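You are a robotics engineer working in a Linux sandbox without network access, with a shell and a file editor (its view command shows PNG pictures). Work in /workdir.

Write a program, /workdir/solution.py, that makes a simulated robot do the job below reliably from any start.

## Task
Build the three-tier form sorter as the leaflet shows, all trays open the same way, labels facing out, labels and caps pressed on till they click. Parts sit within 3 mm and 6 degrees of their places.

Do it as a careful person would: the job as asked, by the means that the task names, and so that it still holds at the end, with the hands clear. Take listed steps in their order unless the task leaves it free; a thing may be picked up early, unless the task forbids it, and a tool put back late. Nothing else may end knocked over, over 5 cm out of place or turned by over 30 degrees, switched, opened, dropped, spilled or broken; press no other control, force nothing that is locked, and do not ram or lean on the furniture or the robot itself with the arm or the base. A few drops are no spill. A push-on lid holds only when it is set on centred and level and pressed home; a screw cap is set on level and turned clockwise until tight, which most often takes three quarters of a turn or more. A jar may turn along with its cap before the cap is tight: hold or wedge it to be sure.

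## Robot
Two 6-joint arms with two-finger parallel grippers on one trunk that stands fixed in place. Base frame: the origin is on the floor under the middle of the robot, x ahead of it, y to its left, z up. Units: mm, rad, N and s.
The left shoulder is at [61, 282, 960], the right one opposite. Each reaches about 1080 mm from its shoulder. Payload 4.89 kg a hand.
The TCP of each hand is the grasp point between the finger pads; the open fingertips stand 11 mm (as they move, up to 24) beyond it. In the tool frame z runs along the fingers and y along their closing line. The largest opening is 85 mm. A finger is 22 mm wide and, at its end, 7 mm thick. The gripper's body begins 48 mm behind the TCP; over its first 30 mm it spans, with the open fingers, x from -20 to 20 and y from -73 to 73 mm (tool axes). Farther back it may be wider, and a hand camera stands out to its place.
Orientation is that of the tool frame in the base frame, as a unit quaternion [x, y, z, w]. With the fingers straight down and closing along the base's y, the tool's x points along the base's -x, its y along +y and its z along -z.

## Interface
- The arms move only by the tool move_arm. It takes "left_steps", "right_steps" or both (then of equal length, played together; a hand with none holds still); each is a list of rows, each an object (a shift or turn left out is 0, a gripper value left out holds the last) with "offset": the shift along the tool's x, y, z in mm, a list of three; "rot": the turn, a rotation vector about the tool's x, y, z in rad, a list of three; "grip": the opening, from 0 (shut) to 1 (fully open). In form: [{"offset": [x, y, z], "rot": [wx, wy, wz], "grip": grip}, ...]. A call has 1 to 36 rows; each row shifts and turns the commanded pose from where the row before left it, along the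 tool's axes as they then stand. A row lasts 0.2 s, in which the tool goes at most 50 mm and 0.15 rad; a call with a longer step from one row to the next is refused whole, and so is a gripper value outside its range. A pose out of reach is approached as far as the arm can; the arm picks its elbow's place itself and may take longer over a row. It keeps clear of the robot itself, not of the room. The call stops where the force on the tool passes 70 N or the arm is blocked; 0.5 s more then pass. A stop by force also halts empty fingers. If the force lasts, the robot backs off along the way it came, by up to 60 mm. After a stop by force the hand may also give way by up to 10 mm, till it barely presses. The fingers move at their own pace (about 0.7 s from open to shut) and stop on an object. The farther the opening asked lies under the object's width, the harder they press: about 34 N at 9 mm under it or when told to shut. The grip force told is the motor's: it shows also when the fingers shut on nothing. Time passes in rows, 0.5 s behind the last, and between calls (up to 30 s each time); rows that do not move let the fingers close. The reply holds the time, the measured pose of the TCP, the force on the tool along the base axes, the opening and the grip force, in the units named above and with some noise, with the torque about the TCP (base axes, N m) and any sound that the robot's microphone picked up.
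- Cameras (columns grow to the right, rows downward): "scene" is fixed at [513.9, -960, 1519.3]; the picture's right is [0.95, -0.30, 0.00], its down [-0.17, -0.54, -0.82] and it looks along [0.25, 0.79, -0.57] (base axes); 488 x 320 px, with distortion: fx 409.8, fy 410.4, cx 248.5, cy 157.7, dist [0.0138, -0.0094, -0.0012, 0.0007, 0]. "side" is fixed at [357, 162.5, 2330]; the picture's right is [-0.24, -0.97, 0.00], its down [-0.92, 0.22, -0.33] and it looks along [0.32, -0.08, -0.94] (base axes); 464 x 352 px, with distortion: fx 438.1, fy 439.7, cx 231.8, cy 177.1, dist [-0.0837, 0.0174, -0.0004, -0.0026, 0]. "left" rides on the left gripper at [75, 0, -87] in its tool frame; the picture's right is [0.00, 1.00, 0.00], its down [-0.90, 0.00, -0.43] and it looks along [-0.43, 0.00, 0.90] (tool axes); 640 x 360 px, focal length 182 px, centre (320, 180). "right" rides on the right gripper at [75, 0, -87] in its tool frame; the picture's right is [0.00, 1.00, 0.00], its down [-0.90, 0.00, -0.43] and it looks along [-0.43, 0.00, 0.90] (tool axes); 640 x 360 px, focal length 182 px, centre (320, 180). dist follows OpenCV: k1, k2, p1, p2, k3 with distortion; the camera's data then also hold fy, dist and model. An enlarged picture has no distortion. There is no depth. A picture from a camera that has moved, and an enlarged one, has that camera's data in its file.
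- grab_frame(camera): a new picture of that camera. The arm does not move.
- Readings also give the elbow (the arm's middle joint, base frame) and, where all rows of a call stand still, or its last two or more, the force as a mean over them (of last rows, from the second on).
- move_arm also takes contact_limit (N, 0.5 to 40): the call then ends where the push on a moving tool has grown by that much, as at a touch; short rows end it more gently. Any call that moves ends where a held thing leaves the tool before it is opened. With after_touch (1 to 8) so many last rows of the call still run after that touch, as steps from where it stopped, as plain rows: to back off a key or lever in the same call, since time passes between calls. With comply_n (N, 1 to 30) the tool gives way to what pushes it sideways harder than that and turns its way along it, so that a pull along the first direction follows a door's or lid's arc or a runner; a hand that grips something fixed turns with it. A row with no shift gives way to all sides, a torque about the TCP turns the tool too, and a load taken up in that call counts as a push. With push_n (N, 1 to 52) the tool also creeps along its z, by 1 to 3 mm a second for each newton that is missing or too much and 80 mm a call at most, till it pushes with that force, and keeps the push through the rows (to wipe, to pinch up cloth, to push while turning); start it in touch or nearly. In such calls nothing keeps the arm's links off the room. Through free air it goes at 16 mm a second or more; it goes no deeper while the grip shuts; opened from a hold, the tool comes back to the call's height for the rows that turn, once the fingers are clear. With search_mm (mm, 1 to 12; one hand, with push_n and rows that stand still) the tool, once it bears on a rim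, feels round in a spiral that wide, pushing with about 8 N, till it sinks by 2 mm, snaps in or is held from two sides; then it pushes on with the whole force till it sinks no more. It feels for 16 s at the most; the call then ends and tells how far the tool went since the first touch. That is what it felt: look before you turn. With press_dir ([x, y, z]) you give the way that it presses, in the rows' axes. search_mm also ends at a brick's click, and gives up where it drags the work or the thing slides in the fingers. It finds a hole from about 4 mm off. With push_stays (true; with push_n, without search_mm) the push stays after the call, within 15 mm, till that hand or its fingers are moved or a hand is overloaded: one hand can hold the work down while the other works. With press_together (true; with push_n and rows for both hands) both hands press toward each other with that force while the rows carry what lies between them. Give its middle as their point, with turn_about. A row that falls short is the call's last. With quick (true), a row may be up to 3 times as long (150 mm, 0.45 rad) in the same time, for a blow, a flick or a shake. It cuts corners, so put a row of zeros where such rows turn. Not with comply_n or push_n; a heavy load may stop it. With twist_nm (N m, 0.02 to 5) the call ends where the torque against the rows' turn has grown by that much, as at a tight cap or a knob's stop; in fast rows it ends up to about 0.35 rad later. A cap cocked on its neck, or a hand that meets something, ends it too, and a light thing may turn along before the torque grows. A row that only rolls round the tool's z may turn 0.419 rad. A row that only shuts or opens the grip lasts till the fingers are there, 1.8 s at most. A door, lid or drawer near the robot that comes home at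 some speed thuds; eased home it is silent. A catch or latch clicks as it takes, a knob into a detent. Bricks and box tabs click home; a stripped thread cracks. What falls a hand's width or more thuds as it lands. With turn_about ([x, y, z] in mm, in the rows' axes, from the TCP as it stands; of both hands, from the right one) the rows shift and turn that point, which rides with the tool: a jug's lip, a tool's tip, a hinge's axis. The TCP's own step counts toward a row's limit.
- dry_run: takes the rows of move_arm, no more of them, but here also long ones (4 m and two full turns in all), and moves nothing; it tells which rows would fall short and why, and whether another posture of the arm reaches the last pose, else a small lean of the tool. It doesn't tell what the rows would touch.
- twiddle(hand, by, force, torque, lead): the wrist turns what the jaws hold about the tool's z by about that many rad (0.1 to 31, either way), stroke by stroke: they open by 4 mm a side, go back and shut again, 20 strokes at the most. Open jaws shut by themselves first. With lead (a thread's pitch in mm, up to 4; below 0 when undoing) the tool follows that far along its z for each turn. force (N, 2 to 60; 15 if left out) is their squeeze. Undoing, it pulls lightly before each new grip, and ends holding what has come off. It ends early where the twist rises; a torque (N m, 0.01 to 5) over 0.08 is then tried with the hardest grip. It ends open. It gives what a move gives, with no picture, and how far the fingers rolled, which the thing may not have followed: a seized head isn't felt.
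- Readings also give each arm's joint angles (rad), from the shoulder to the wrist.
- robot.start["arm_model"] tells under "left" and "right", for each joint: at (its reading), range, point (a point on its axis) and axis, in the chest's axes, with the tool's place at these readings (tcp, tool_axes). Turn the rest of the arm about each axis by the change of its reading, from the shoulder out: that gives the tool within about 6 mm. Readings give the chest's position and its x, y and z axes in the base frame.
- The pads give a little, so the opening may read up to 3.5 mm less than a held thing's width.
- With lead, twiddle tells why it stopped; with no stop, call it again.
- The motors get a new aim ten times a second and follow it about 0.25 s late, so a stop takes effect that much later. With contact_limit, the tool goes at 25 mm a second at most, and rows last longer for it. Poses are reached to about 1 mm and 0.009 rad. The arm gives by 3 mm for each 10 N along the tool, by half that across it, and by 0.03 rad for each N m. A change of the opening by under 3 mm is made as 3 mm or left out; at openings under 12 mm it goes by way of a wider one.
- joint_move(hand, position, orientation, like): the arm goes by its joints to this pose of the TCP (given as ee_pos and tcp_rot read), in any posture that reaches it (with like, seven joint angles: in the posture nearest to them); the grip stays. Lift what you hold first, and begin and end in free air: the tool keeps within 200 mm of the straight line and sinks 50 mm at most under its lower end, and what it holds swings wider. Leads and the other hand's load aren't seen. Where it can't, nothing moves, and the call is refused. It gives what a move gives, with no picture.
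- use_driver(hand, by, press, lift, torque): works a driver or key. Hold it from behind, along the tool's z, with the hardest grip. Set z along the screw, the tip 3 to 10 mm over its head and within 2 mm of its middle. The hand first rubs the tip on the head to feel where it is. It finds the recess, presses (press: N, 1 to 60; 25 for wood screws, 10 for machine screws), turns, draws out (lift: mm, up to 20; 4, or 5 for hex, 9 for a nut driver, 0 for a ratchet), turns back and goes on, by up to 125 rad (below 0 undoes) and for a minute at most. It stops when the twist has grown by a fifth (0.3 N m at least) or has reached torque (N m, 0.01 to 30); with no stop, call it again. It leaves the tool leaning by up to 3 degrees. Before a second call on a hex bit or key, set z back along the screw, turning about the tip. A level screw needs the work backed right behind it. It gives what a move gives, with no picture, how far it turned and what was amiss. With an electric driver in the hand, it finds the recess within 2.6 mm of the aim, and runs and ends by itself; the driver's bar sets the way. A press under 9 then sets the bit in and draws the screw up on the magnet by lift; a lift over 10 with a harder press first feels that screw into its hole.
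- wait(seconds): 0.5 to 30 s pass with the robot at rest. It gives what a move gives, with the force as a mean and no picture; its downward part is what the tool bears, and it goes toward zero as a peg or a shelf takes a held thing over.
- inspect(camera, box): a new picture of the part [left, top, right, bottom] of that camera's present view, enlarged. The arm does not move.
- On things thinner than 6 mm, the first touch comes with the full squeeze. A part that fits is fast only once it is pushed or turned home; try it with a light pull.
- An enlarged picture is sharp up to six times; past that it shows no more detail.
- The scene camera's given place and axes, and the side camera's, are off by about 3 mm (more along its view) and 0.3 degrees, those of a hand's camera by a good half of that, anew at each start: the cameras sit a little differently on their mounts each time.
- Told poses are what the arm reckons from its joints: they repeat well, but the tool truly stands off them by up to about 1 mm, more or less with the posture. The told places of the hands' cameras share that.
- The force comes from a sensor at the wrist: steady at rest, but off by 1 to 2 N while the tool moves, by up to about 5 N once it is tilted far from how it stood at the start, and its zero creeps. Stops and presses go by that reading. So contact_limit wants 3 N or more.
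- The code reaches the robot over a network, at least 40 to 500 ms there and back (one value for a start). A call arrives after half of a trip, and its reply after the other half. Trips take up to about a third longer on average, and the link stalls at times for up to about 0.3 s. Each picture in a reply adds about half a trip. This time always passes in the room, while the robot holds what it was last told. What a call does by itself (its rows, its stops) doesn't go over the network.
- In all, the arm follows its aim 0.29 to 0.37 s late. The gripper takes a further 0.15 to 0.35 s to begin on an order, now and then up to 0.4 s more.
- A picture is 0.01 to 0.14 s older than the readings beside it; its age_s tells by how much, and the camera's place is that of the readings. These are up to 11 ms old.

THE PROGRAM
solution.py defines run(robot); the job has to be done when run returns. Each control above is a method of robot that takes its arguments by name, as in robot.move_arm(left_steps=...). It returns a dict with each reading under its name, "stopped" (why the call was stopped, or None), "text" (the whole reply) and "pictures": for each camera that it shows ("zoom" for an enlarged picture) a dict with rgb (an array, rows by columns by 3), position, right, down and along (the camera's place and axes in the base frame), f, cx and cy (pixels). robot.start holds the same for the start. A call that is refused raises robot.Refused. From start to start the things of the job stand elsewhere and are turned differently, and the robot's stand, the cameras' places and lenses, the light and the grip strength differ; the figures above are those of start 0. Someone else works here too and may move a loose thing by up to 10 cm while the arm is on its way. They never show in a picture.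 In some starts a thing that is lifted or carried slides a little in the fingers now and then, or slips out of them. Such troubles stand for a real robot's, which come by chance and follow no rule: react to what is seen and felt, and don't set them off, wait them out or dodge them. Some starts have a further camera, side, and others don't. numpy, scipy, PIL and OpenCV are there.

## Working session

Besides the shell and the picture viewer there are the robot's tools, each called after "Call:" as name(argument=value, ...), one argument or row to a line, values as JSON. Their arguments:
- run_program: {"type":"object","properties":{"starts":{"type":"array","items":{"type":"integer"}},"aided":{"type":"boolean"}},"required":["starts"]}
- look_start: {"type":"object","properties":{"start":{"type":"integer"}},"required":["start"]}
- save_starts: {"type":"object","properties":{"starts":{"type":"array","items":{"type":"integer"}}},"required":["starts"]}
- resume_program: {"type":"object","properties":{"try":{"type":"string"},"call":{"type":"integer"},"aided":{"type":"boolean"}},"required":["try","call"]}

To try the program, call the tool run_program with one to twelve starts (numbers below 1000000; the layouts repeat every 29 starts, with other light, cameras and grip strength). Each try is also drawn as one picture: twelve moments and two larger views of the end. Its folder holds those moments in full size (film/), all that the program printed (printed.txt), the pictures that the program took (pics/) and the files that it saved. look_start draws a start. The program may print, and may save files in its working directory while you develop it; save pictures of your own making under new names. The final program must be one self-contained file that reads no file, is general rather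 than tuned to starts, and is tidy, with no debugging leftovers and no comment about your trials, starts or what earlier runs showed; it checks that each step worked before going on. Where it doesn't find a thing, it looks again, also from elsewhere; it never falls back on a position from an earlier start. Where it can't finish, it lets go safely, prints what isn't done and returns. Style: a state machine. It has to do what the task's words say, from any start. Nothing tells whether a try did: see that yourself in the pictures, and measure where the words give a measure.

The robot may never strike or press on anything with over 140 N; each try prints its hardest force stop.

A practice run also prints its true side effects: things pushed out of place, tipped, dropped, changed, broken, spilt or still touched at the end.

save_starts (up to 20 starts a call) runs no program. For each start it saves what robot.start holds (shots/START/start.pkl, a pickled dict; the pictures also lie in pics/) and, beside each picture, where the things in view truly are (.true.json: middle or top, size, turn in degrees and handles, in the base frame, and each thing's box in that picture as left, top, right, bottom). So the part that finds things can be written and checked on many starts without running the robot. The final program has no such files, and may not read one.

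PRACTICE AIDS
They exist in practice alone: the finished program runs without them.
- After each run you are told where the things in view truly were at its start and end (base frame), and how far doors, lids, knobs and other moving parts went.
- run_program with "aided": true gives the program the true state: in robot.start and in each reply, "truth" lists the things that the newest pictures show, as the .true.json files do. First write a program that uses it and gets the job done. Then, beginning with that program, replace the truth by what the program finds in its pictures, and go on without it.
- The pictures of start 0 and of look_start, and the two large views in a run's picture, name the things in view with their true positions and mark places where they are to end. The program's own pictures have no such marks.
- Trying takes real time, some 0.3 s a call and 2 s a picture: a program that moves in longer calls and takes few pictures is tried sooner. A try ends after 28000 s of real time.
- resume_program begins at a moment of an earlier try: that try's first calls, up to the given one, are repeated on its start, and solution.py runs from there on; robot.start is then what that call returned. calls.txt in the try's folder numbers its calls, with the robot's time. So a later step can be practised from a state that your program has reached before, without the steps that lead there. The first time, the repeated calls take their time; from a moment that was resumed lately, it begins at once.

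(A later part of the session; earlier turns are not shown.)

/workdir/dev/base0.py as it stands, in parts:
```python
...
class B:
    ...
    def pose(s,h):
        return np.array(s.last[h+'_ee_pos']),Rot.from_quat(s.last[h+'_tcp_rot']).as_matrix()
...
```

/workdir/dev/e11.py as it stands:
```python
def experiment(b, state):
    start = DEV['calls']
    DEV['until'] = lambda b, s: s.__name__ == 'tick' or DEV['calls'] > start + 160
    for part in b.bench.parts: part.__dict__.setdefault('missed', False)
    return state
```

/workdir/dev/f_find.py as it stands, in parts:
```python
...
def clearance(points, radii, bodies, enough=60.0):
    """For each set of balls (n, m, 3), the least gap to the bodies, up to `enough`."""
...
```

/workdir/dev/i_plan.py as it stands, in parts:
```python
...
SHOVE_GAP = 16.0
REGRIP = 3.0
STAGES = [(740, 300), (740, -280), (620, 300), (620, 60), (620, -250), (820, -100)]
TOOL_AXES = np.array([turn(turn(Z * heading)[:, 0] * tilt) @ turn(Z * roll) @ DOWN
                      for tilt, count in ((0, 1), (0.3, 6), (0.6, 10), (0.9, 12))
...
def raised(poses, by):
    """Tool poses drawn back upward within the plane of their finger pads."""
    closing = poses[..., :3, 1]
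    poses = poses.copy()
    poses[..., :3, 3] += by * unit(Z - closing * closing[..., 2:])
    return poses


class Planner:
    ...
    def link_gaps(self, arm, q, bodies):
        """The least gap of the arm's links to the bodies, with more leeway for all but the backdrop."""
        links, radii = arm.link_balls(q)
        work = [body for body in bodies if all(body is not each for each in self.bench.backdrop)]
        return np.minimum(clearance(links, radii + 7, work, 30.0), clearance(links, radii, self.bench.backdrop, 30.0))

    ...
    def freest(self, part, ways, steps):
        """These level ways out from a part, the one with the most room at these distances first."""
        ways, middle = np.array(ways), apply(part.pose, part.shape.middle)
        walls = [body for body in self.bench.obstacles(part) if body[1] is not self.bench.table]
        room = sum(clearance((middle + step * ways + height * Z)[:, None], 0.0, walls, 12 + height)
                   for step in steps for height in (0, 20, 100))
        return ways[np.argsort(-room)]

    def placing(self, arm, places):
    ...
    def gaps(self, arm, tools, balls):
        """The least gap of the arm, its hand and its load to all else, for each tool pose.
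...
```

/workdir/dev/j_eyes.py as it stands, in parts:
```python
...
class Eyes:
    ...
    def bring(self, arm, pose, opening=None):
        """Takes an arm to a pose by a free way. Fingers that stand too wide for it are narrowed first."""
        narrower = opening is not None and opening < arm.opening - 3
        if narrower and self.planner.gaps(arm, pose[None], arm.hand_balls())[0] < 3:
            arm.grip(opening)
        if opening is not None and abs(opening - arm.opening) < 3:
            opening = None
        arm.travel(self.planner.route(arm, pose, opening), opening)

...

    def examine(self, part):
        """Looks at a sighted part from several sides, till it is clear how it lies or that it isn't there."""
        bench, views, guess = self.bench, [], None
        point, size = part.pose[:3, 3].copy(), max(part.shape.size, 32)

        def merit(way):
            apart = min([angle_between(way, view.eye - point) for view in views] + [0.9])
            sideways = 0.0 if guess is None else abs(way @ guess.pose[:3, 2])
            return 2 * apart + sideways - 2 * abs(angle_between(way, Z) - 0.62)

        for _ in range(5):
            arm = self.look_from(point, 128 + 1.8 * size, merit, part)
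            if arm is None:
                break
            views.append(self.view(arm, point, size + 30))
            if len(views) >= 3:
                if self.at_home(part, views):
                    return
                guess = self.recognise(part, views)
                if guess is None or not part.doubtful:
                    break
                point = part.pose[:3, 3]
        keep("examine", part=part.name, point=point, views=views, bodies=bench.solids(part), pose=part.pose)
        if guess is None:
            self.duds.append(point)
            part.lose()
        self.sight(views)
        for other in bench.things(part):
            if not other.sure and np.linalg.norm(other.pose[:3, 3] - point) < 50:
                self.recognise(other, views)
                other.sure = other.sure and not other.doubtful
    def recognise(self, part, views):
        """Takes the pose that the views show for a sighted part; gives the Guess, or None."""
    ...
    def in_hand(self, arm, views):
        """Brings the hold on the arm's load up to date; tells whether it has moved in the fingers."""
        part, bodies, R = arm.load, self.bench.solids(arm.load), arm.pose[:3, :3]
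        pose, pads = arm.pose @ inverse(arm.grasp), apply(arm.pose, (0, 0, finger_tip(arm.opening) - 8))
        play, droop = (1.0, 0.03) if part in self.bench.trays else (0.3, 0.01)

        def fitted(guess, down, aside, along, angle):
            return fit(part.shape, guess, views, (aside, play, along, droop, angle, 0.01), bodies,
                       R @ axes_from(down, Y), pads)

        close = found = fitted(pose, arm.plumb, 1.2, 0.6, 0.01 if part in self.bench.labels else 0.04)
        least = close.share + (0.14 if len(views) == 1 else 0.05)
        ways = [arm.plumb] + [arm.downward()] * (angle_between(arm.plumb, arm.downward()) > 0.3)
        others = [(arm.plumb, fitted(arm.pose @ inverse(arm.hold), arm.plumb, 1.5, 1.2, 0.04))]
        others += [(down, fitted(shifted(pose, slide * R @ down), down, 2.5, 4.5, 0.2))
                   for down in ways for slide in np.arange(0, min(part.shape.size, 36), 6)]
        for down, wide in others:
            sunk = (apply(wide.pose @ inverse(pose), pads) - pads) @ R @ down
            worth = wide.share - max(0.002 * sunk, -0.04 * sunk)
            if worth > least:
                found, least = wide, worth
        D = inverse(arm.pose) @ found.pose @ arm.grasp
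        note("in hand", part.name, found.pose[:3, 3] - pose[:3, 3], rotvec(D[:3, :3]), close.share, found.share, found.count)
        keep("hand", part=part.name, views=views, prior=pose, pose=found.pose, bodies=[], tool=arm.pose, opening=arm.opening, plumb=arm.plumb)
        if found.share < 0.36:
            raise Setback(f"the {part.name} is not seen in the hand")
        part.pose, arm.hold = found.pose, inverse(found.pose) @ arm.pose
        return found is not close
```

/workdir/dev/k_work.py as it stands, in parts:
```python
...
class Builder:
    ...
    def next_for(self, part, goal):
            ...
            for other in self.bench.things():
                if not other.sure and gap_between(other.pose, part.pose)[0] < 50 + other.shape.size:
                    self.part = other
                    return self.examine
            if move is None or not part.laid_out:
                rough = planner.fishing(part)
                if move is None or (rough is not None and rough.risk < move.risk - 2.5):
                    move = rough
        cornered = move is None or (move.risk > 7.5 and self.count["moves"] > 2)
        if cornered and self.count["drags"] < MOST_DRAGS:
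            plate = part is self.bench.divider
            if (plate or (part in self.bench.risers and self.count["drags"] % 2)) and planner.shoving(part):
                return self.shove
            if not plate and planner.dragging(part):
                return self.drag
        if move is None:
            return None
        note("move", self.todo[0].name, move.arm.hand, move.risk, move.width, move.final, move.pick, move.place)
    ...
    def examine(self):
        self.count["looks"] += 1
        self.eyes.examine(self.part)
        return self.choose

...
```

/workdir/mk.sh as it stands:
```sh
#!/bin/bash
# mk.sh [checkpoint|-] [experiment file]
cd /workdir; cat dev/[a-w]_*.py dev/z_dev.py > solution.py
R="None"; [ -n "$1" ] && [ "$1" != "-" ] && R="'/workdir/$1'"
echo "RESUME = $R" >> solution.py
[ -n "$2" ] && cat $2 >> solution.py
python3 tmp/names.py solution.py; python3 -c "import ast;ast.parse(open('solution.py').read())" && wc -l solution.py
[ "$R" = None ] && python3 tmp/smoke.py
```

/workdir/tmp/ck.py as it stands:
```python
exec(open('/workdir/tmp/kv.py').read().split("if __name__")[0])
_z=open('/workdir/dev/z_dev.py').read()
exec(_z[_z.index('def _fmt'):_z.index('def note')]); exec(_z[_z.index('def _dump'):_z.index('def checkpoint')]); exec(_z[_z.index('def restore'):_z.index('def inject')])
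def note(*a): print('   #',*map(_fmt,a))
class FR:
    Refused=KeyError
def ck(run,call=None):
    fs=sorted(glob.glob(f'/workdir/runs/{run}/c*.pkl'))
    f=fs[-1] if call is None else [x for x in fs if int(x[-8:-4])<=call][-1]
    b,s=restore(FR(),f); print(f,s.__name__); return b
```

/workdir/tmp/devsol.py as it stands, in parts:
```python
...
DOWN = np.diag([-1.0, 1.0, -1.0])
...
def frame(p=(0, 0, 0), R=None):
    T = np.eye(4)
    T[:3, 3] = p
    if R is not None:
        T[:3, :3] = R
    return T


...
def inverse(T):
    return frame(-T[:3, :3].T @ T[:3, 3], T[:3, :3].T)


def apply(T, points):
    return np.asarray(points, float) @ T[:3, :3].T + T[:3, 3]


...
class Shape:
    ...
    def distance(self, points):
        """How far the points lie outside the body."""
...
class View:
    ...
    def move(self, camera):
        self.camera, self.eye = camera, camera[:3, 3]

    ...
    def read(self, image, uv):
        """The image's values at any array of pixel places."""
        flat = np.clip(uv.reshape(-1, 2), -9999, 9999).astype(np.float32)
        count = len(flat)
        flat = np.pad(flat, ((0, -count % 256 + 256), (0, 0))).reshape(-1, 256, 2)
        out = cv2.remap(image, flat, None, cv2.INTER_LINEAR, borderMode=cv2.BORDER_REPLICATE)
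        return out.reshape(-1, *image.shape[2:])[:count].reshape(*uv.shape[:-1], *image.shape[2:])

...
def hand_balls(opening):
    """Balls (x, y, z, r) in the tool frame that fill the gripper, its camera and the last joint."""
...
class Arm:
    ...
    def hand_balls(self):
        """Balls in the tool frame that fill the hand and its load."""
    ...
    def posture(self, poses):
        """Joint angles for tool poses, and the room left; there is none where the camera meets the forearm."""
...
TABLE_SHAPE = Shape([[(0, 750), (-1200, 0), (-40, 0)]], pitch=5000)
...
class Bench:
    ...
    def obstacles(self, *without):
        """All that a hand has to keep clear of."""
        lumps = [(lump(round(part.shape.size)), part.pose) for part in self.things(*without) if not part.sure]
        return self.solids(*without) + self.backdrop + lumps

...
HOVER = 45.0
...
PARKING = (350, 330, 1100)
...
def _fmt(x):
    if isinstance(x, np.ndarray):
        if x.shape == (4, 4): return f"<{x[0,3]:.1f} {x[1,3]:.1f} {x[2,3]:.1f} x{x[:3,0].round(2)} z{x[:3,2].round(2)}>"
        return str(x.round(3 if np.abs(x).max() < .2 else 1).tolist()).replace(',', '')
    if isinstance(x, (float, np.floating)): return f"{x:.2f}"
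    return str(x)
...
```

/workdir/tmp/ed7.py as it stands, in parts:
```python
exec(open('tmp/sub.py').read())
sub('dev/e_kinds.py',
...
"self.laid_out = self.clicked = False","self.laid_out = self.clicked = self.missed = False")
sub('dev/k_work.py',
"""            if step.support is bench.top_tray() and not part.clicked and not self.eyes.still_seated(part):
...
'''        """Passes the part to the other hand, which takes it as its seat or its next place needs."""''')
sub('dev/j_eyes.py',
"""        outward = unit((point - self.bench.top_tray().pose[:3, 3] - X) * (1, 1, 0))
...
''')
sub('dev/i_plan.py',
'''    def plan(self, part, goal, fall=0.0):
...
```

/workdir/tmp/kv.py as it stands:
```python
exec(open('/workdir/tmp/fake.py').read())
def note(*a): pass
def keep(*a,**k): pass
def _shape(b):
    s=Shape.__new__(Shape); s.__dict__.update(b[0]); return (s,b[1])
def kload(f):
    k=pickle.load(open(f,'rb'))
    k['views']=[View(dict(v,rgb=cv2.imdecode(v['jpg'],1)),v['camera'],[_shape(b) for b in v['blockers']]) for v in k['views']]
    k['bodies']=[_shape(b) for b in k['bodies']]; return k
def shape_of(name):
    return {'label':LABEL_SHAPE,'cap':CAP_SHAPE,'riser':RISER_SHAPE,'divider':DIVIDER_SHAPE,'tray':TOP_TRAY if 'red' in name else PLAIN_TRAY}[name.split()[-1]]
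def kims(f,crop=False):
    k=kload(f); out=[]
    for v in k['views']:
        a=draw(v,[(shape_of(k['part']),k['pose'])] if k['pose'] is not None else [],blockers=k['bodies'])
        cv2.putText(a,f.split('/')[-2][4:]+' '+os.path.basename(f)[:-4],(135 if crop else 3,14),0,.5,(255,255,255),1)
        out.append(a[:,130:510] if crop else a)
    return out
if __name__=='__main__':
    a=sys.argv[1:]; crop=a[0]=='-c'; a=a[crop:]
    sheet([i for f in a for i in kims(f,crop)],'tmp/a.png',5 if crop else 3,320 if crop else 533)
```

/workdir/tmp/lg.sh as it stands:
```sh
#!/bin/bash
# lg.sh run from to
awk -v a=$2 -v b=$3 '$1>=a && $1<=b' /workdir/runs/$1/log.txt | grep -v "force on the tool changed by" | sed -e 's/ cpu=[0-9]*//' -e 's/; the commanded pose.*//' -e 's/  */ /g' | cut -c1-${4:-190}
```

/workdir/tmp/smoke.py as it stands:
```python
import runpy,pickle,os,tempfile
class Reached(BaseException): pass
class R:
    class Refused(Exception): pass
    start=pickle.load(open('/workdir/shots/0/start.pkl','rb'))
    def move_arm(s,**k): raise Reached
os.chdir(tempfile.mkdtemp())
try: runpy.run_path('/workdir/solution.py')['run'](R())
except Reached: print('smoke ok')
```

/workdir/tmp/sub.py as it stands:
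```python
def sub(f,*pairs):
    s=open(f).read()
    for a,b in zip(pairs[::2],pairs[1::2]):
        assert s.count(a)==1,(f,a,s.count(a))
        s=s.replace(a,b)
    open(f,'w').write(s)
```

```bash
cd /workdir && grep -n "is not self.bench.table\|is self.bench.table\|is bench.table\|is not bench.table" dev/*.py; python3 - <<'E'
exec(open('tmp/sub.py').read())
sub('dev/i_plan.py','''        """These level ways out from a part, the one with the most room at these distances first."""
        ways, middle = np.array(ways), apply(part.pose, part.shape.middle)
        walls = [body for body in self.bench.obstacles(part) if body[1] is not self.bench.table]
        room = sum(clearance((middle + step * ways + height * Z)[:, None], 0.0, walls, 12 + height)
                   for step in steps for height in (0, 20, 100))
        return ways[np.argsort(-room)]
''','''        """These level ways out from a part, first the one with most room within reach at these distances."""
        ways, middle = np.array(ways), apply(part.pose, part.shape.middle)
        walls = [body for body in self.bench.obstacles(part) if body[0] is not TABLE_SHAPE]
        room = sum(clearance((middle + step * ways + height * Z)[:, None], 0.0, walls, 12 + height)
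                   - self.overreach(middle + step * ways) for step in steps for height in (0, 20, 100))
        return ways[np.argsort(-room)]

    def overreach(self, points):
        """How far points lie beyond the easy reach of both arms."""
        spans = [np.linalg.norm((points - arm.kinematics.base)[..., :2], axis=-1) for arm in self.arms]
        return np.maximum(np.min(spans, 0) - EASY_REACH, 0)
''','REGRIP = 3.0\n','REGRIP = 3.0\nEASY_REACH = 1000.0\n')
sub('dev/k_work.py','''        cornered = move is None or (move.risk > 7.5 and self.count["moves"] > 2)
''','''        cornered = (move is None or (move.risk > 7.5 and self.count["moves"] > 2)
                    or (move.risk > 5 and planner.overreach(part.pose[:3, 3]) > 20))
''')
sub('dev/j_eyes.py','''    def examine(self, part):
        """Looks at a sighted part from several sides, till it is clear how it lies or that it isn't there."""
''','''    def examine(self, part, again=False):
        """Looks at a sighted part from several sides, till it is clear how it lies or that it isn't there.

        One that turns up at the rim of the pictures is looked at anew.
        """
''','''                guess = self.recognise(part, views)
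                if guess is None or not part.doubtful:
''','''                guess = self.recognise(part, views)
                if guess is not None and not again and np.linalg.norm(part.pose[:3, 3] - point) > 28:
                    return self.examine(part, True)
                if guess is None or not part.doubtful:
''')
E
sed -i 's/start + 160/start + 200/' dev/e11.py; ./mk.sh runs/042_start125/c0045.pkl dev/e11.py; python3 tmp/t65.py | head -16
```

```text
dev/i_plan.py:213:        walls = [body for body in self.bench.obstacles(part) if body[1] is not self.bench.table]
2848 solution.py
/workdir/runs/042_start125/c0072.pkl recover
table [622.77 515.87 740.00] yaw -4.07 tilt 0.00 [('[622.77 515.87 740.00] yaw -4.07 tilt 0.00', array([  0.,  50., 400.]), array([ 900.,  100., 1500.])), ('[1003.72 -124.88 740.00] yaw -5.08 tilt 29.79', array([ 73. ,   0. , 153.5]), array([150., 217., 311.])), ('[622.77 515.87 740.00] yaw -4.07 tilt 0.00', array([ 687., -600.,  130.]), array([800.,   0., 260.]))] [1140.19 267.60 745.75] yaw 131.23 tilt 90.00 [ 533.72 -210.94    5.75]
0 hand ok 55 338 2672
left 0 0 0
drag None
-15 hand ok 138 338 2672
left 1 1 0
drag None
-26 hand ok 177 338 2672
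left 5 5 0
drag ('<1101.0 245.6 772.4 x[0. 1. 0.] z[ 0.72 -0.   -0.7 ]>', array([-1.,  0.,  0.]))
-40 hand ok 204 335 2672
left 8 8 0
drag ('<1090.6 248.2 774.2 x[0.26 0.97 0.  ] z[ 0.58 -0.16 -0.8 ]>', array([-1.,  0.,  0.]))
0 0
   <1137.1 260.8 771.3 x[-0.35 -0.76 -0.56] z[ 0.23  0.51 -0.83]> 20 -0.12 [(13, 13), (27, 4)] [inf] [0.14 1.58 0.   1.76 2.13 1.23]
```

Call:
resume_program(
  try="042_start125",
  call=45,
)

```text
start 125: the program ran to its end; ended at 265 s after 73 calls; force stops 0; side effects: none; picture: runs/043_start125/film.png
truly, at the start (base frame, mm): blue form tray middle [831.0, -102.0, 758.0], turned -86.0 degrees; riser middle [715.0, 300.0, 784.0], turned -94.0 degrees; riser middle [650.0, -493.0, 784.0], turned -90.0 degrees; riser middle [761.0, 296.0, 784.0], turned -94.0 degrees; riser middle [945.0, 283.0, 784.0], turned -94.0 degrees; green form tray middle [819.0, 142.0, 766.0], turned -94.0 degrees; riser middle [696.0, -493.0, 784.0], turned -90.0 degrees; riser middle [807.0, 293.0, 784.0], turned -94.0 degrees; riser middle [880.0, -494.0, 784.0], turned -90.0 degrees; riser middle [742.0, -493.0, 784.0], turned -90.0 degrees; red form tray middle [765.0, -343.0, 766.0], turned -90.0 degrees; divider middle [764.0, -543.0, 768.0], turned 0.0 degrees; blue label clip middle [1058.0, 214.0, 746.0], turned -98.0 degrees; green label clip middle [766.0, 360.0, 754.0], turned 39.0 degrees; red label clip middle [686.0, 383.0, 746.0], turned 38.0 degrees; corner cap middle [893.0, 257.0, 757.0], turned -167.0 degrees
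truly, at the end (base frame, mm): blue form tray middle [832.0, -102.0, 758.0], turned -86.0 degrees; riser middle [715.0, 300.0, 784.0], turned -94.0 degrees; riser middle [650.0, -493.0, 784.0], turned -90.0 degrees; riser middle [761.0, 296.0, 784.0], turned -94.0 degrees; riser middle [945.0, 283.0, 784.0], turned -94.0 degrees; green form tray middle [819.0, 142.0, 766.0], turned -94.0 degrees; riser middle [696.0, -493.0, 784.0], turned -90.0 degrees; riser middle [807.0, 293.0, 784.0], turned -94.0 degrees; riser middle [880.0, -494.0, 784.0], turned -90.0 degrees; riser middle [742.0, -493.0, 784.0], turned -90.0 degrees; red form tray middle [765.0, -343.0, 766.0], turned -90.0 degrees; divider middle [764.0, -543.0, 768.0], turned 0.0 degrees; blue label clip middle [717.0, -109.0, 766.0], turned -86.0 degrees; green label clip middle [766.0, 360.0, 754.0], turned 39.0 degrees; red label clip middle [686.0, 383.0, 746.0], turned 38.0 degrees; corner cap middle [891.0, 257.0, 757.0], turned -166.0 degrees
```

```bash
cd /workdir && tmp/lg.sh 043_start125 0 300 170 | grep -v "refit .* tray\|shoved\|at home" | head -90
```

```text
 45 == examine t=0
 53 recognised blue label <1108.0 244.8 751.2 x[-0.03 0.31 -0.95] z[-0.99 -0.15 -0.02]> 1.56 0.06 False True
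 59 recognised blue label <1114.6 245.0 745.8 x[0. 0. 1.] z[-0.99 0.17 0. ]> 2.83 0.60 True False
 59 == choose t=103
 59 plan blue label inf 0.50 inf 2.00
 59 plan blue label inf 0.50 inf 2.00
 59 fishing blue label
 59 == drag t=103
 59 drag left <1101.4 245.0 772.4 x[0. 1. 0.] z[ 0.72 -0. -0.7 ]> [-1.0 0.0 0.0]
 65 == choose t=142
 65 == examine t=142
 71 recognised blue label <1091.9 244.7 745.8 x[0. 0. 1.] z[-0.98 0.17 0. ]> 2.89 0.53 True False
 71 == choose t=148
 71 plan blue label 4.70 16.48 inf 2.13
 71 fishing blue label 4.70 6.77 8.19
 71 move blue label left 4.70 57.60 False <1082.4 246.3 765.6 x[ 0.82 -0.14 0.56] z[ 0.55 -0.1 -0.83]> <635.2 13.7 745.8 x[ 0. -0. 1.] z[-0.44 0.9 0. ]>
 71 == fetch t=148
 74 refit blue label [0.5 0.2 0.1] [0.0 0.0 -0.006] 0.99 62 1.00
 77 gripped False [-0.5 -0.7 -0.1] [0.007 -0.005 -0.004] 58.10 [-2.1 -0.2 0.8]
 78 == carry t=180
 80 in hand blue label [-0.1 -0.0 -0.2] [-0.005 0.0 0.004] 0.89 0.89 70
 80 == set_down t=186
 82 laid True [0.6 -0.7 2.1] [0.002 0.001 0.0] [-2.4 -0.7 -0.2]
 84 == choose t=193
 84 plan blue label 3.83 7.47 inf 2.33
 84 move blue label left 3.83 57.60 False <629.2 26.0 764.5 x[ 0.24 -0.5 0.83] z[ 0.36 -0.75 -0.56]> <765.5 154.8 760.8 x[-0.9 -0.44 0. ] z[0. 0. 1.]>
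 84 == fetch t=193
 86 refit blue label [0.4 -0.6 0.1] [-0.001 -0.001 0.003] 0.71 97 1.00
 89 gripped False [0.5 0.8 -0.8] [-0.002 0.005 0.003] 58.10 [-3.1 -1.5 0.8]
 90 == carry t=215
 92 in hand blue label [0.3 0.1 -0.5] [0.003 -0.009 -0.002] 0.92 0.92 97
 92 == set_down t=220
 94 laid True [0.5 -0.4 0.7] [0.005 -0.002 -0.005] [-0.2 0.1 1.1]
 96 == choose t=228
 96 plan blue label 1.24 0.81 2.06 1.15
 96 move blue label left 1.24 11.60 True <771.6 142.2 784.2 x[ 0.44 -0.9 0. ] z[-0. 0. -1.]> <715.2 -110.7 766.0 x[1. 0.07 0. ] z[0. 0. 1.]>
 96 == fetch t=228
 98 refit blue label [-0.5 0.7 0.2] [0.002 0.001 -0.002] 0.59 88 1.00
 101 gripped False [0.1 0.1 0.6] [0.001 0.003 -0.001] 11.80 [-0.2 -0.2 0.4]
 102 == carry t=239
 104 in hand blue label [0.0 -0.5 0.1] [0.0 0.001 -0.0] 0.90 0.90 53
 104 == line_up t=247
 107 in hand blue label [0.1 -0.5 -0.0] [0.0 0.006 -0.001] 0.85 0.85 53
 107 == insert t=248
 108 over [0.5 -0.2 12.5] [0.001 -0.001 0.006] [-0.6 -0.4 0.5]
 109 down True [0.7 -0.5 1.5] [0.001 -0.001 -0.004] [-0.2 0.2 1.1]
 111 == check t=255
 112 refit blue label [-0.0 -0.4 0.7] [-0.012 -0.031 -0.002] 0.88 88 1.00
 112 == press t=255
 115 touch left True [0.5 0.0 1.0] [-0.6 0.2 1.2]
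 116 reply {'heard': 'snap'}
 116 pushed 18 [0.7 -0.2 -0.2] [-2.3 3.9 16.9] True None
 118 == tick t=264
```

```bash
cd /workdir && n=$(grep -m1 "no free way" runs/042_start170/log.txt | awk '{print $1}'); tmp/lg.sh 042_start170 $((n-22)) $((n+60)) 170 | grep -v "shoved\|at home" | head -70; echo; grep -n "does not go in" runs/042_start124/log.txt | head -1
```

```text
 290 refit green tray [1.5 1.5 -0.3] [0.002 0.0 -0.0] 0.87 305 1.00
 290 in hand red tray [-0.0 0.1 -0.9] [0.011 0.008 0.002] 0.86 0.86 222
 292 == insert t=595
 293 over [-0.0 0.1 17.9] [-0.001 -0.006 0.0] [0.1 -0.4 -3.1]
 294 down True [0.1 -0.2 -0.3] [0.003 0.002 -0.001] [0.3 -0.3 -1.7]
 296 == check t=602
 297 refit red tray [0.0 0.0 -0.5] [-0.004 0.004 -0.001] 0.90 407 1.00
 297 == tick t=602
 297 == choose t=602
 297 plan divider 0.86 4.85 inf 0.79
 297 move divider right 0.86 4.00 False <841.4 -341.1 794.2 x[-1. 0.01 0. ] z[-0. 0. -1.]> <826.4 -90.4 768.0 x[ 0.06 -1. 0. ] z[0. 0. 1.]>
 297 == fetch t=602
 299 refit divider [0.5 -0.3 0.0] [0.0 0.0 0.0] 0.99 94 1.00
 302 gripped False [0.3 0.1 0.5] [-0.002 -0.002 0.002] 3.80 [-0.1 -0.1 0.5]
 303 == carry t=617
 305 in hand divider [0.3 0.2 -0.0] [-0.003 0.001 0.001] 0.93 0.93 66
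 305 == set_down t=622
 307 laid True [0.2 -0.8 -0.1] [0.001 0.005 0.0] [0.3 -0.4 -0.2]
 309 == choose t=630
 309 plan divider 1.43 0.36 1.79 0.68
 309 move divider left 1.43 4.00 True <773.0 -93.7 787.8 x[0.94 0.06 0.34] z[ 0.34 0.02 -0.94]> <914.0 98.2 916.0 x[1. 0.07 0. ] z[0. 0. 1.]>
 309 == fetch t=630
 311 SETBACK the left arm finds no free way 
 311 == recover t=636
 315 refit red tray [-2.0 -0.6 -0.7] [-0.0 -0.0 0.004] 0.65 815 1.00
 315 == choose t=643
 315 plan divider 1.54 0.47 2.01 0.68
 315 move divider left 1.54 4.00 True <773.0 -93.7 787.8 x[-0.94 -0.06 -0.34] z[ 0.34 0.02 -0.94]> <912.1 97.9 916.0 x[1. 0.07 0. ] z[0. 0. 1.]>
 315 == fetch t=643
 316 SETBACK the left arm finds no free way 
 316 == recover t=649
 320 refit red tray [-1.5 -0.9 -0.4] [-0.0 -0.0 -0.0] 0.60 1124 1.00
 320 == choose t=655
 320 plan divider 1.63 0.42 2.05 0.76
 320 move divider left 1.63 4.00 True <795.9 -92.3 793.4 x[0.94 0.06 0.34] z[ 0.34 0.02 -0.94]> <910.6 97.0 916.0 x[1. 0.07 0. ] z[0. 0. 1.]>
 320 == fetch t=655
 321 SETBACK the left arm finds no free way 
 321 == recover t=661
 326 refit red tray [0.9 0.5 -0.5] [-0.0 -0.0 -0.007] 0.64 1111 1.00
 326 == choose t=668
 326 plan divider 1.31 0.91 2.22 0.68
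 326 move divider left 1.31 4.00 True <774.7 -93.6 788.2 x[0.98 0.06 0.17] z[ 0.17 0.01 -0.98]> <911.5 97.0 916.0 x[1. 0.07 0. ] z[0. 0. 1.]>
 326 == fetch t=668
 328 SETBACK the left arm finds no free way 
 328 == recover t=676
 332 refit red tray [-0.5 0.6 -0.7] [-0.0 -0.0 0.01] 0.66 799 1.00
 332 == choose t=682
 332 plan divider 1.34 0.77 2.12 0.68
 332 move divider left 1.34 4.00 True <774.7 -93.6 788.2 x[-0.98 -0.06 -0.17] z[ 0.17 0.01 -0.98]> <911.0 98.3 916.0 x[1. 0.08 0. ] z[0. 0. 1.]>
 332 == fetch t=682
 333 SETBACK the left arm finds no free way 
 333 == recover t=688
 337 refit red tray [-0.9 -0.6 -0.4] [0.0 0.0 -0.0] 0.61 1119 1.00
 337 == choose t=694
 337 plan divider 1.72 0.54 2.26 0.76
 337 move divider left 1.72 4.00 True <795.9 -92.3 793.4 x[-0.94 -0.06 -0.34] z[ 0.34 0.02 -0.94]> <910.2 97.6 916.0 x[1. 0.08 0. ] z[0. 0. 1.]>
 337 == fetch t=694
 338 SETBACK the left arm finds no free way 
 338 == recover t=700
 342 refit red tray [1.6 -0.6 -0.5] [-0.0 -0.0 -0.008] 0.61 1085 1.00
 342 == choose t=706
 342 plan divider 1.73 0.91 2.64 0.76
 342 move divider left 1.73 4.00 True <820.8 -90.8 793.4 x[0.94 0.06 0.34] z[ 0.34 0.02 -0.94]> <911.8 96.5 916.0 x[1. 0.07 0. ] z[0. 0. 1.]>
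 342 == fetch t=706
 346 refit divider [-1.1 -1.8 0.0] [-0.0 0.0 -0.002] 0.98 131 1.00
 349 gripped False [0.0 0.4 0.0] [0.003 0.005 -0.006] 3.80 [-0.6 2.1 -0.4]
 350 == carry t=729
 353 in hand divider [0.1 0.5 -0.0] [0.01 -0.002 0.002] 0.94 0.94 78
 353 == line_up t=742
 356 refit red tray [0.1 0.4 -1.2] [-0.001 -0.0 0.0] 0.77 863 1.00

64:  70 SETBACK the blue label does not go in 
```

```bash
cd /workdir && n=$(grep -m1 "does not go in" runs/042_start124/log.txt | awk '{print $1}'); tmp/lg.sh 042_start124 $((n-18)) $((n+40)) 170 | grep -v "shoved\|at home" | head -60
```

```text
 54 refit blue label [-0.1 2.4 0.5] [-0.002 0.0 0.0] 0.73 97 1.00
 57 gripped False [-0.3 -0.1 -0.2] [-0.003 0.002 0.007] 58.00 [1.8 -0.8 -0.6]
 58 == carry t=109
 61 in hand blue label [1.8 -0.2 1.2] [0.002 -0.047 -0.004] 0.60 0.84 97
 61 == line_up t=122
 64 refit blue tray [2.5 -0.6 0.6] [-0.0 -0.003 -0.011] 0.72 382 1.00
 64 in hand blue label [1.3 -0.1 1.1] [0.002 -0.059 -0.003] 0.72 0.96 97
 67 refit blue tray [-0.3 -1.7 0.4] [-0.001 0.0 -0.005] 0.68 422 1.00
 67 in hand blue label [1.3 -0.1 1.2] [0.004 -0.004 -0.001] 0.67 0.67 293
 67 == insert t=128
 68 over [0.1 0.1 13.5] [0.008 0.005 -0.001] [1.0 -0.9 -1.0]
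 69 down True [-0.5 0.1 9.4] [0.004 0.004 -0.002] [0.3 -1.5 -0.8]
 70 SETBACK the blue label does not go in 
 70 == recover t=133
 71 == carry t=134
 74 in hand blue label [1.9 -0.3 1.2] [0.001 -0.049 -0.003] 0.59 0.88 97
 74 == line_up t=138
 77 refit blue tray [0.2 -0.3 0.6] [0.001 -0.002 0.0] 0.69 388 1.00
 81 refit blue tray [-2.0 0.2 -0.0] [-0.001 -0.0 0.009] 0.64 389 1.00
 81 in hand blue label [-9.5 1.0 -5.4] [0.0 0.3 0.0] 0.33 0.79 294
 81 == insert t=146
 82 over [-10.6 0.1 19.5] [-0.015 -0.195 -0.003] [0.9 -1.8 -1.4]
 83 down False [-11.3 -0.3 18.9] [-0.009 -0.187 -0.001] [0.5 -1.4 -1.4]
 84 SETBACK the blue label does not go in 
 84 == recover t=150
 87 refit blue tray [-2.7 -0.0 -0.1] [-0.0 0.0 0.008] 0.61 270 1.00
 87 == carry t=155
 89 == lay_out t=161
 92 == set_down t=172
 93 laid True [-0.4 -0.2 -10.4] [-0.007 0.004 0.004] [1.0 -1.1 -0.2]
 95 == choose t=178
 95 == examine t=178
 96 == choose t=182
 96 == search t=182
 109 recognised blue label <732.5 -278.9 757.8 x[ 0. -0. 1.] z[ 0.84 -0.55 -0. ]> 2.66 0.50 True True
```

```bash
cd /workdir && R=runs/042_start124; tmp/lg.sh 042_start124 33 54 170 | grep -v "shoved\|at home\|stock\|sighting"; python3 tmp/kv.py $R/k0054_refit.pkl $R/k0061_hand.pkl $R/k0064_refit.pkl $R/k0067_hand.pkl $R/k0074_hand.pkl $R/k0081_hand.pkl; cat > tmp/t67.py <<'E'
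exec(open('tmp/ck.py').read())
b=ck('042_start170',315); B=b.bench; p=b.part; P=b.planner; arm=b.arms[0]; m=b.move
print([_fmt(a.pose) for a in b.arms], arm.opening)
b.arms[1].pose=frame(np.array(PARKING)*(1,-1,1),DOWN)
goal=raised(m.pick,HOVER)
spare=P.spare(m.pick,m.width,B.obstacles(p),24); op=m.width+max(spare,m.spare); print(op)
for o in (85,op,11):
    print(o,P.gaps(arm,np.array([raised(m.pick,h) for h in (0,20,45,70,100,140,200,260)]),hand_balls(round(o))).round(1))
q,room=arm.posture(np.array([raised(m.pick,h) for h in (0,20,45,70,100,140,200,260)])); print(room.round(2), P.link_gaps(arm,q,B.obstacles(p)).round())
E
python3 tmp/t67.py
```

```text
 38 recognised blue label <1038.4 261.4 745.8 x[-0. -0. 1.] z[0.99 0.11 0. ]> 2.65 0.64 True False
 38 == choose t=50
 38 plan blue label 3.01 9.97 inf 2.19
 38 move blue label left 3.01 57.60 False <1032.8 260.7 767.0 x[-0.92 -0.11 -0.38] z[ 0.38 0.04 -0.92]> <620.4 52.5 745.8 x[0. 0. 1.] z[-0.03 -1. 0. ]>
 38 == fetch t=50
 40 refit blue label [0.1 0.8 -0.1] [-0.0 0.0 0.003] 0.96 74 1.00
 43 gripped False [-0.3 -0.1 -0.8] [-0.003 -0.003 -0.0] 58.00 [0.7 0.9 0.3]
 44 == carry t=75
 46 in hand blue label [-0.1 -1.1 1.1] [0.001 0.003 0.0] 0.91 0.91 97
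 46 == set_down t=82
 48 laid True [0.1 -0.3 0.2] [-0.001 0.006 0.004] [1.0 -0.8 -1.0]
 50 == choose t=89
 50 plan blue label 4.10 1.05 5.15 2.33
 50 move blue label right 4.10 57.60 True <620.0 38.8 764.5 x[0.02 0.56 0.83] z[ 0.03 0.83 -0.56]> <693.5 -21.8 766.1 x[ 1. -0.09 -0. ] z[0. 0. 1.]>
 50 == fetch t=89
 54 refit blue label [-0.1 2.4 0.5] [-0.002 0.0 0.0] 0.73 97 1.00
/workdir/runs/042_start170/c0315.pkl fetch
['<620.4 230.2 1049.5 x[-0.94  0.   -0.34] z[ 0.34 -0.   -0.94]>', '<620.1 -231.4 1050.5 x[-0.94  0.   -0.34] z[ 0.34  0.   -0.94]>'] 85.0
28.0
85 [ 3.8  3.8  6.3  3.8  3.8 24.1 30.  30. ]
28.0 [12.  12.  22.4 29.4 30.  30.  30.  30. ]
11 [ 3.5  3.5 18.5 30.  30.  30.  30.  30. ]
[0.68 0.68 0.68 0.68 0.68 0.68 0.68 0.6 ] [21. 23. 23. 25. 30. 30. 30. 30.]
```

View /workdir/tmp/a.png

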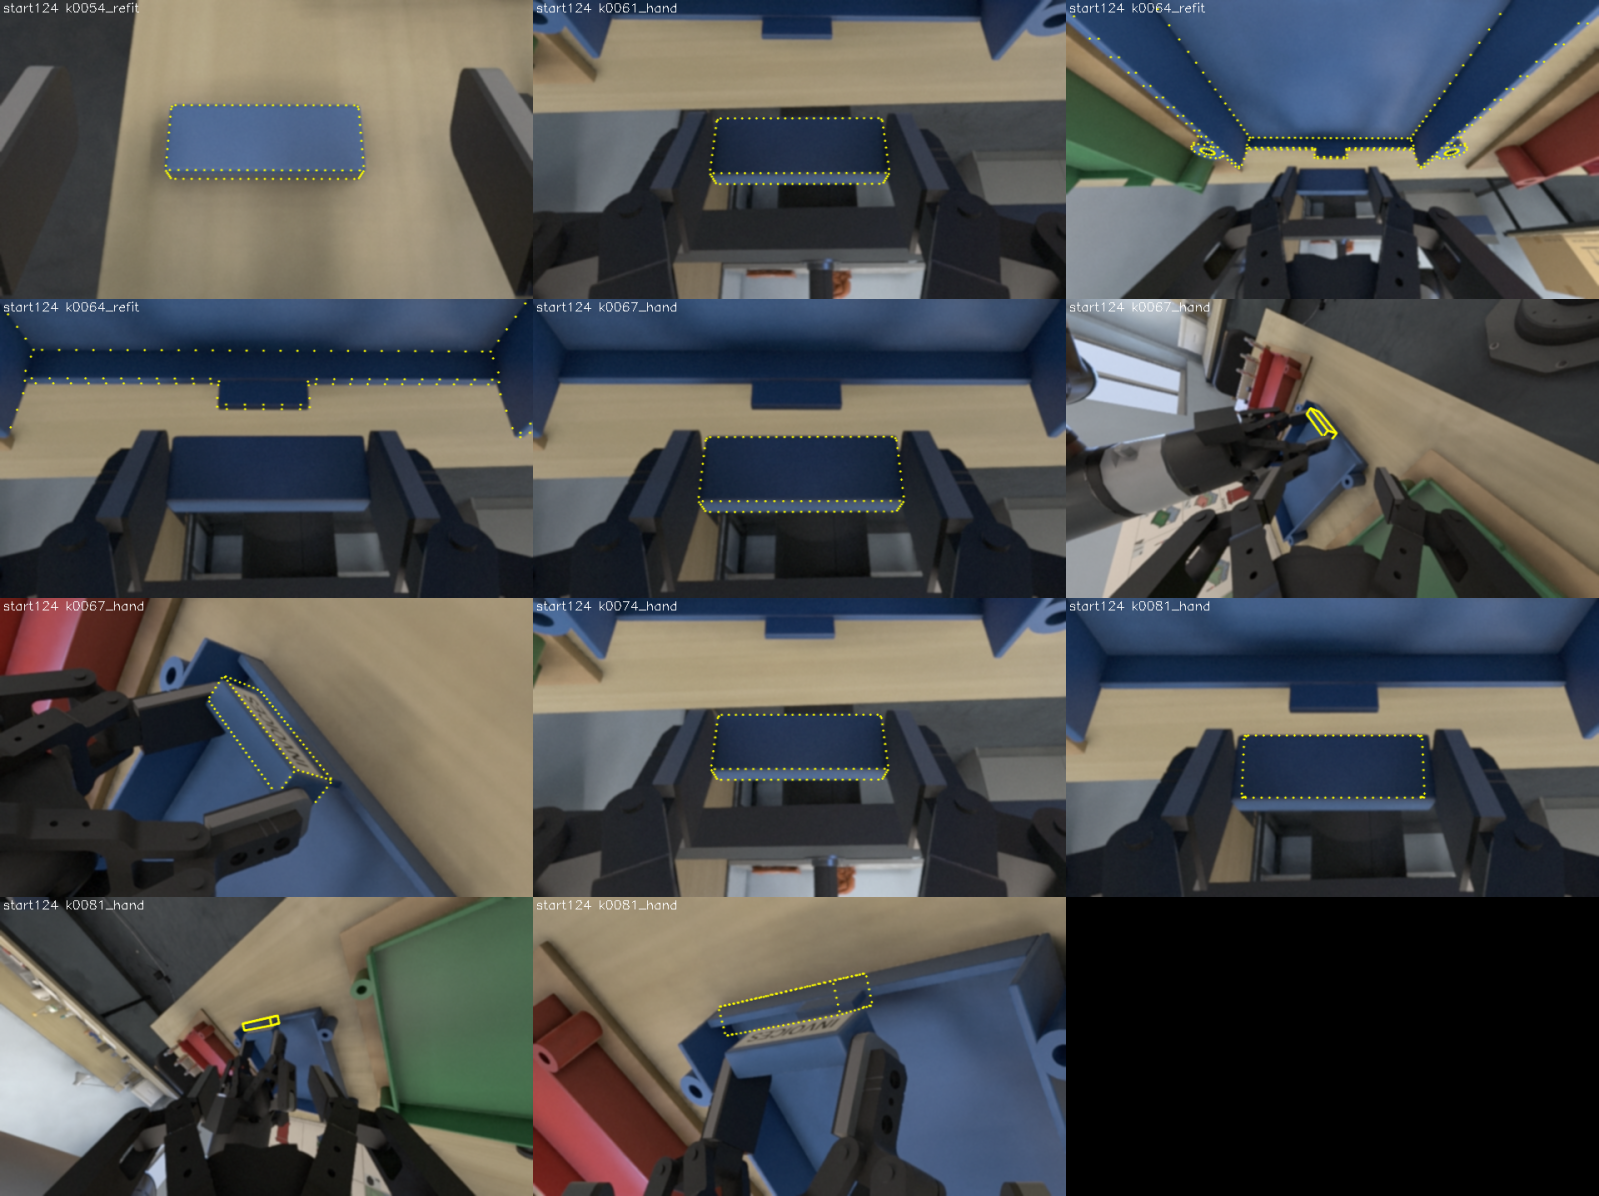

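```bash
cd /workdir && python3 - <<'E'
exec(open('tmp/sub.py').read())
sub('dev/j_eyes.py',"arm.hand_balls())[0] < 3:","arm.hand_balls())[0] < 18:",
'''        for down, wide in others:
            sunk = (apply(wide.pose @ inverse(pose), pads) - pads) @ R @ down
            worth = wide.share - max(0.002 * sunk, -0.04 * sunk)
            if worth > least:
''','''        between = pads + np.array(list(itertools.product((-9, -4.5, 0, 4.5, 9), [0], (6, 0, -8, -16, -24)))) @ R.T
        for down, wide in others:
            sunk = (apply(wide.pose @ inverse(pose), pads) - pads) @ R @ down
            worth = wide.share - max(0.002 * sunk, -0.04 * sunk)
            if worth > least and part.shape.distance(apply(inverse(wide.pose), between)).min() < 0.3:
''')
E
grep "refit .* tray" runs/042_start130/log.txt | awk '{gsub(/[\[\]]/,""); if (($5*$5+$6*$6)>9 || $10*$10>0.0002) print}' | head; grep "SETBACK" runs/042_start130/log.txt | cut -c1-100
```

```text
  84 refit blue tray -5.6 -0.3 -0.2 -0.0 -0.0 -0.005 0.57 974 1.00
 206 refit blue tray -7.3 -1.0 -0.6 0.001 0.0 0.036 0.46 503 1.00
 229 refit blue tray -0.8 -1.4 -0.3 -0.0 0.0 0.021 0.53 893 1.00
 313 refit blue tray -3.5 -0.6 -0.3 -0.0 0.0 0.001 0.55 783 1.00
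 313 refit blue tray -6.9 -0.7 -0.2 -0.0 0.0 -0.0 0.57 847 1.00
  78 SETBACK the left arm fell short: stopped in row 33 (left hand): the held thing left the tool; t
 225 SETBACK the riser is not where it was 
 726 SETBACK the right arm fell short: stopped in row 6 (right hand): the held thing left the tool; 
```

```bash
cd /workdir && tmp/lg.sh 042_start130 76 232 150 | grep -v "shoved\|at home\|stock\|sighting\|== \| plan \|by edges" | head -90
```

```text
 76 gripped False [0.3 -0.1 0.1] [0.002 0.006 0.002] 13.50 [0.0 0.0 0.8]
 78 reply {'stopped': 'stopped in row 33 (left hand): the held thing left the tool
 78 SETBACK the left arm fell short: stopped in row 33 (left hand): the held thing left the tool
 84 refit blue tray [-1.0 -0.1 -0.3] [-0.0 0.0 0.002] 0.53 944 1.00
 84 refit blue tray [-5.6 -0.3 -0.2] [-0.0 -0.0 -0.005] 0.57 974 1.00
 86 facing 1.60
 86 facing -1.60
 86 refit green tray [-1.6 -0.5 -0.2] [0.0 0.0 -0.003] 0.68 1050 1.00
 86 refit red tray [-1.3 0.1 -0.1] [-0.0 0.0 -0.003] 0.65 1151 1.00
 97 recognised riser <892.3 108.0 747.0 x[-0. -0. -1.] z[ 0.89 0.46 -0. ]> 2.03 0.64 True False
 97 fishing riser
 97 drag left <888.8 108.9 778.9 x[-0.87 0.5 0. ] z[ 0.1 0.17 -0.98]> [-1.0 0.0 0.0]
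 109 recognised riser <869.4 106.5 747.0 x[ 0. 0. -1.] z[0.89 0.46 0. ]> 1.88 0.72 True False
 109 fishing riser
 109 shove left <825.1 83.4 802.7 x[0.71 0.71 0. ] z[ 0. 0. -1.]> [0.9 0.5 0.0]
 127 recognised riser <870.0 107.2 747.0 x[-0. -0. -1.] z[ 0.89 0.46 -0. ]> 1.71 0.42 True False
 127 fishing riser
 127 drag left <870.0 107.2 778.2 x[-0. -1. 0.] z[ 0. 0. -1.]> [-1.0 0.0 0.0]
 139 recognised riser <846.3 107.4 747.0 x[ 0. 0. -1.] z[0.89 0.45 0. ]> 2.12 0.42 True False
 139 fishing riser
 139 drag left <846.3 107.4 778.2 x[-0. -1. 0.] z[ 0. 0. -1.]> [-1.0 0.0 0.0]
 151 recognised riser <822.7 107.4 747.0 x[-0. -0. -1.] z[ 0.89 0.46 -0. ]> 2.10 0.43 True False
 151 fishing riser
 151 drag left <822.7 107.4 778.2 x[-0. -1. 0.] z[ 0. 0. -1.]> [-1.0 0.0 0.0]
 163 recognised riser <800.3 106.8 747.0 x[-0. -0. -1.] z[ 0.89 0.46 -0. ]> 2.02 0.62 True False
 163 fishing riser
 163 shove left <844.8 129.8 774.7 x[-0.26 -0.97 0. ] z[ 0. 0. -1.]> [-0.9 -0.5 0.0]
 174 unrecognised riser [742.9 77.1 747.0] 1.15
 184 unrecognised riser [919.0 37.7 749.7] 1.17
 184 unrecognised cap [920.1 43.9 755.2] 1.07
 194 recognised riser <750.8 95.4 747.0 x[ 0. 0. -1.] z[0.84 0.55 0. ]> 1.78 0.48 True False
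 194 fishing riser
 194 move rear left riser on the blue tray left 0.97 14.00 True <768.5 383.0 802.9 x[-0.97 0. 0.26] z[-0.26 0. -0.97]> <905.9 94.6 796.0 x[1. 0.03 0. 
 196 refit riser [-0.4 -0.4 -0.0] [0.0 -0.0 0.0] 0.83 96 1.00
 199 gripped False [0.3 -0.2 -0.0] [-0.003 -0.005 -0.004] 14.00 [-1.1 0.5 1.6]
 203 in hand riser [-0.0 0.3 0.0] [0.007 0.008 0.002] 0.51 0.51 99
 206 refit blue tray [-7.3 -1.0 -0.6] [0.001 0.0 0.036] 0.46 503 1.00
 206 in hand riser [0.014 0.158 0.091] [0.005 0.008 0.001] 0.57 0.57 99
 207 over [-0.2 -0.3 17.2] [-0.003 -0.005 -0.001] [-0.2 1.2 0.1]
 208 down True [0.4 -0.2 0.1] [0.002 0.001 -0.001] [-0.6 1.1 1.0]
 211 refit riser [-0.2 0.8 -0.6] [0.006 -0.002 -0.001] 0.68 94 1.00
 211 fishing riser
 211 drag left <750.8 95.4 778.2 x[-0. -1. 0.] z[ 0. 0. -1.]> [0.7 0.7 0.0]
 223 recognised riser <765.7 108.7 747.0 x[-0. -0. -1.] z[ 0.85 0.53 -0. ]> 2.09 2.09 True False
 223 fishing riser 5.17 7.97
 223 move rear right riser on the blue tray left 5.17 14.00 False <767.0 109.5 771.9 x[-0.82 -0.51 0.26] z[-0.22 -0.14 -0.97]> <715.1 200.4 758.0 x[ 0
 225 refit riser [-0.8 0.5 -0.0] [0.0 -0.001 0.031] 0.40 118 1.00
 225 SETBACK the riser is not where it was 
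 229 refit blue tray [-0.3 -1.4 -0.3] [-0.0 0.0 0.013] 0.53 888 1.00
 229 refit blue tray [-0.8 -1.4 -0.3] [-0.0 0.0 0.021] 0.53 893 1.00
 231 facing 1.60
 231 facing -1.59
 231 refit green tray [-0.4 0.1 -0.2] [0.0 0.0 -0.0] 0.70 1050 1.00
 231 refit red tray [-0.5 0.2 -0.1] [-0.0 0.0 -0.001] 0.67 1153 1.00
```

View /workdir/runs/042_start130/film.png

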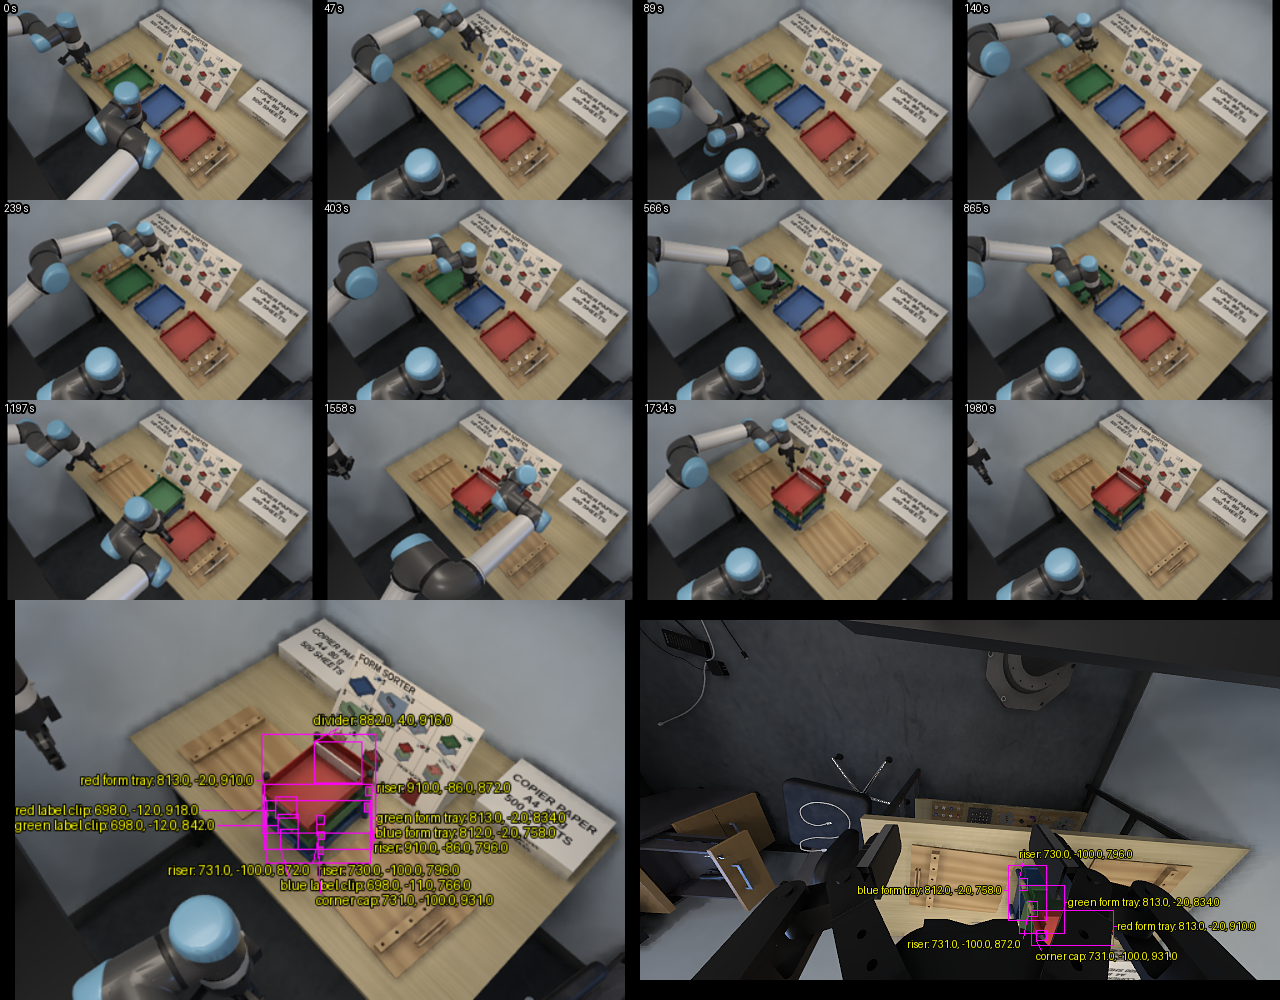

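```bash
cd /workdir && ./mk.sh -
```

```text
UNDEFINED run experiment
2844 solution.py
smoke ok
```

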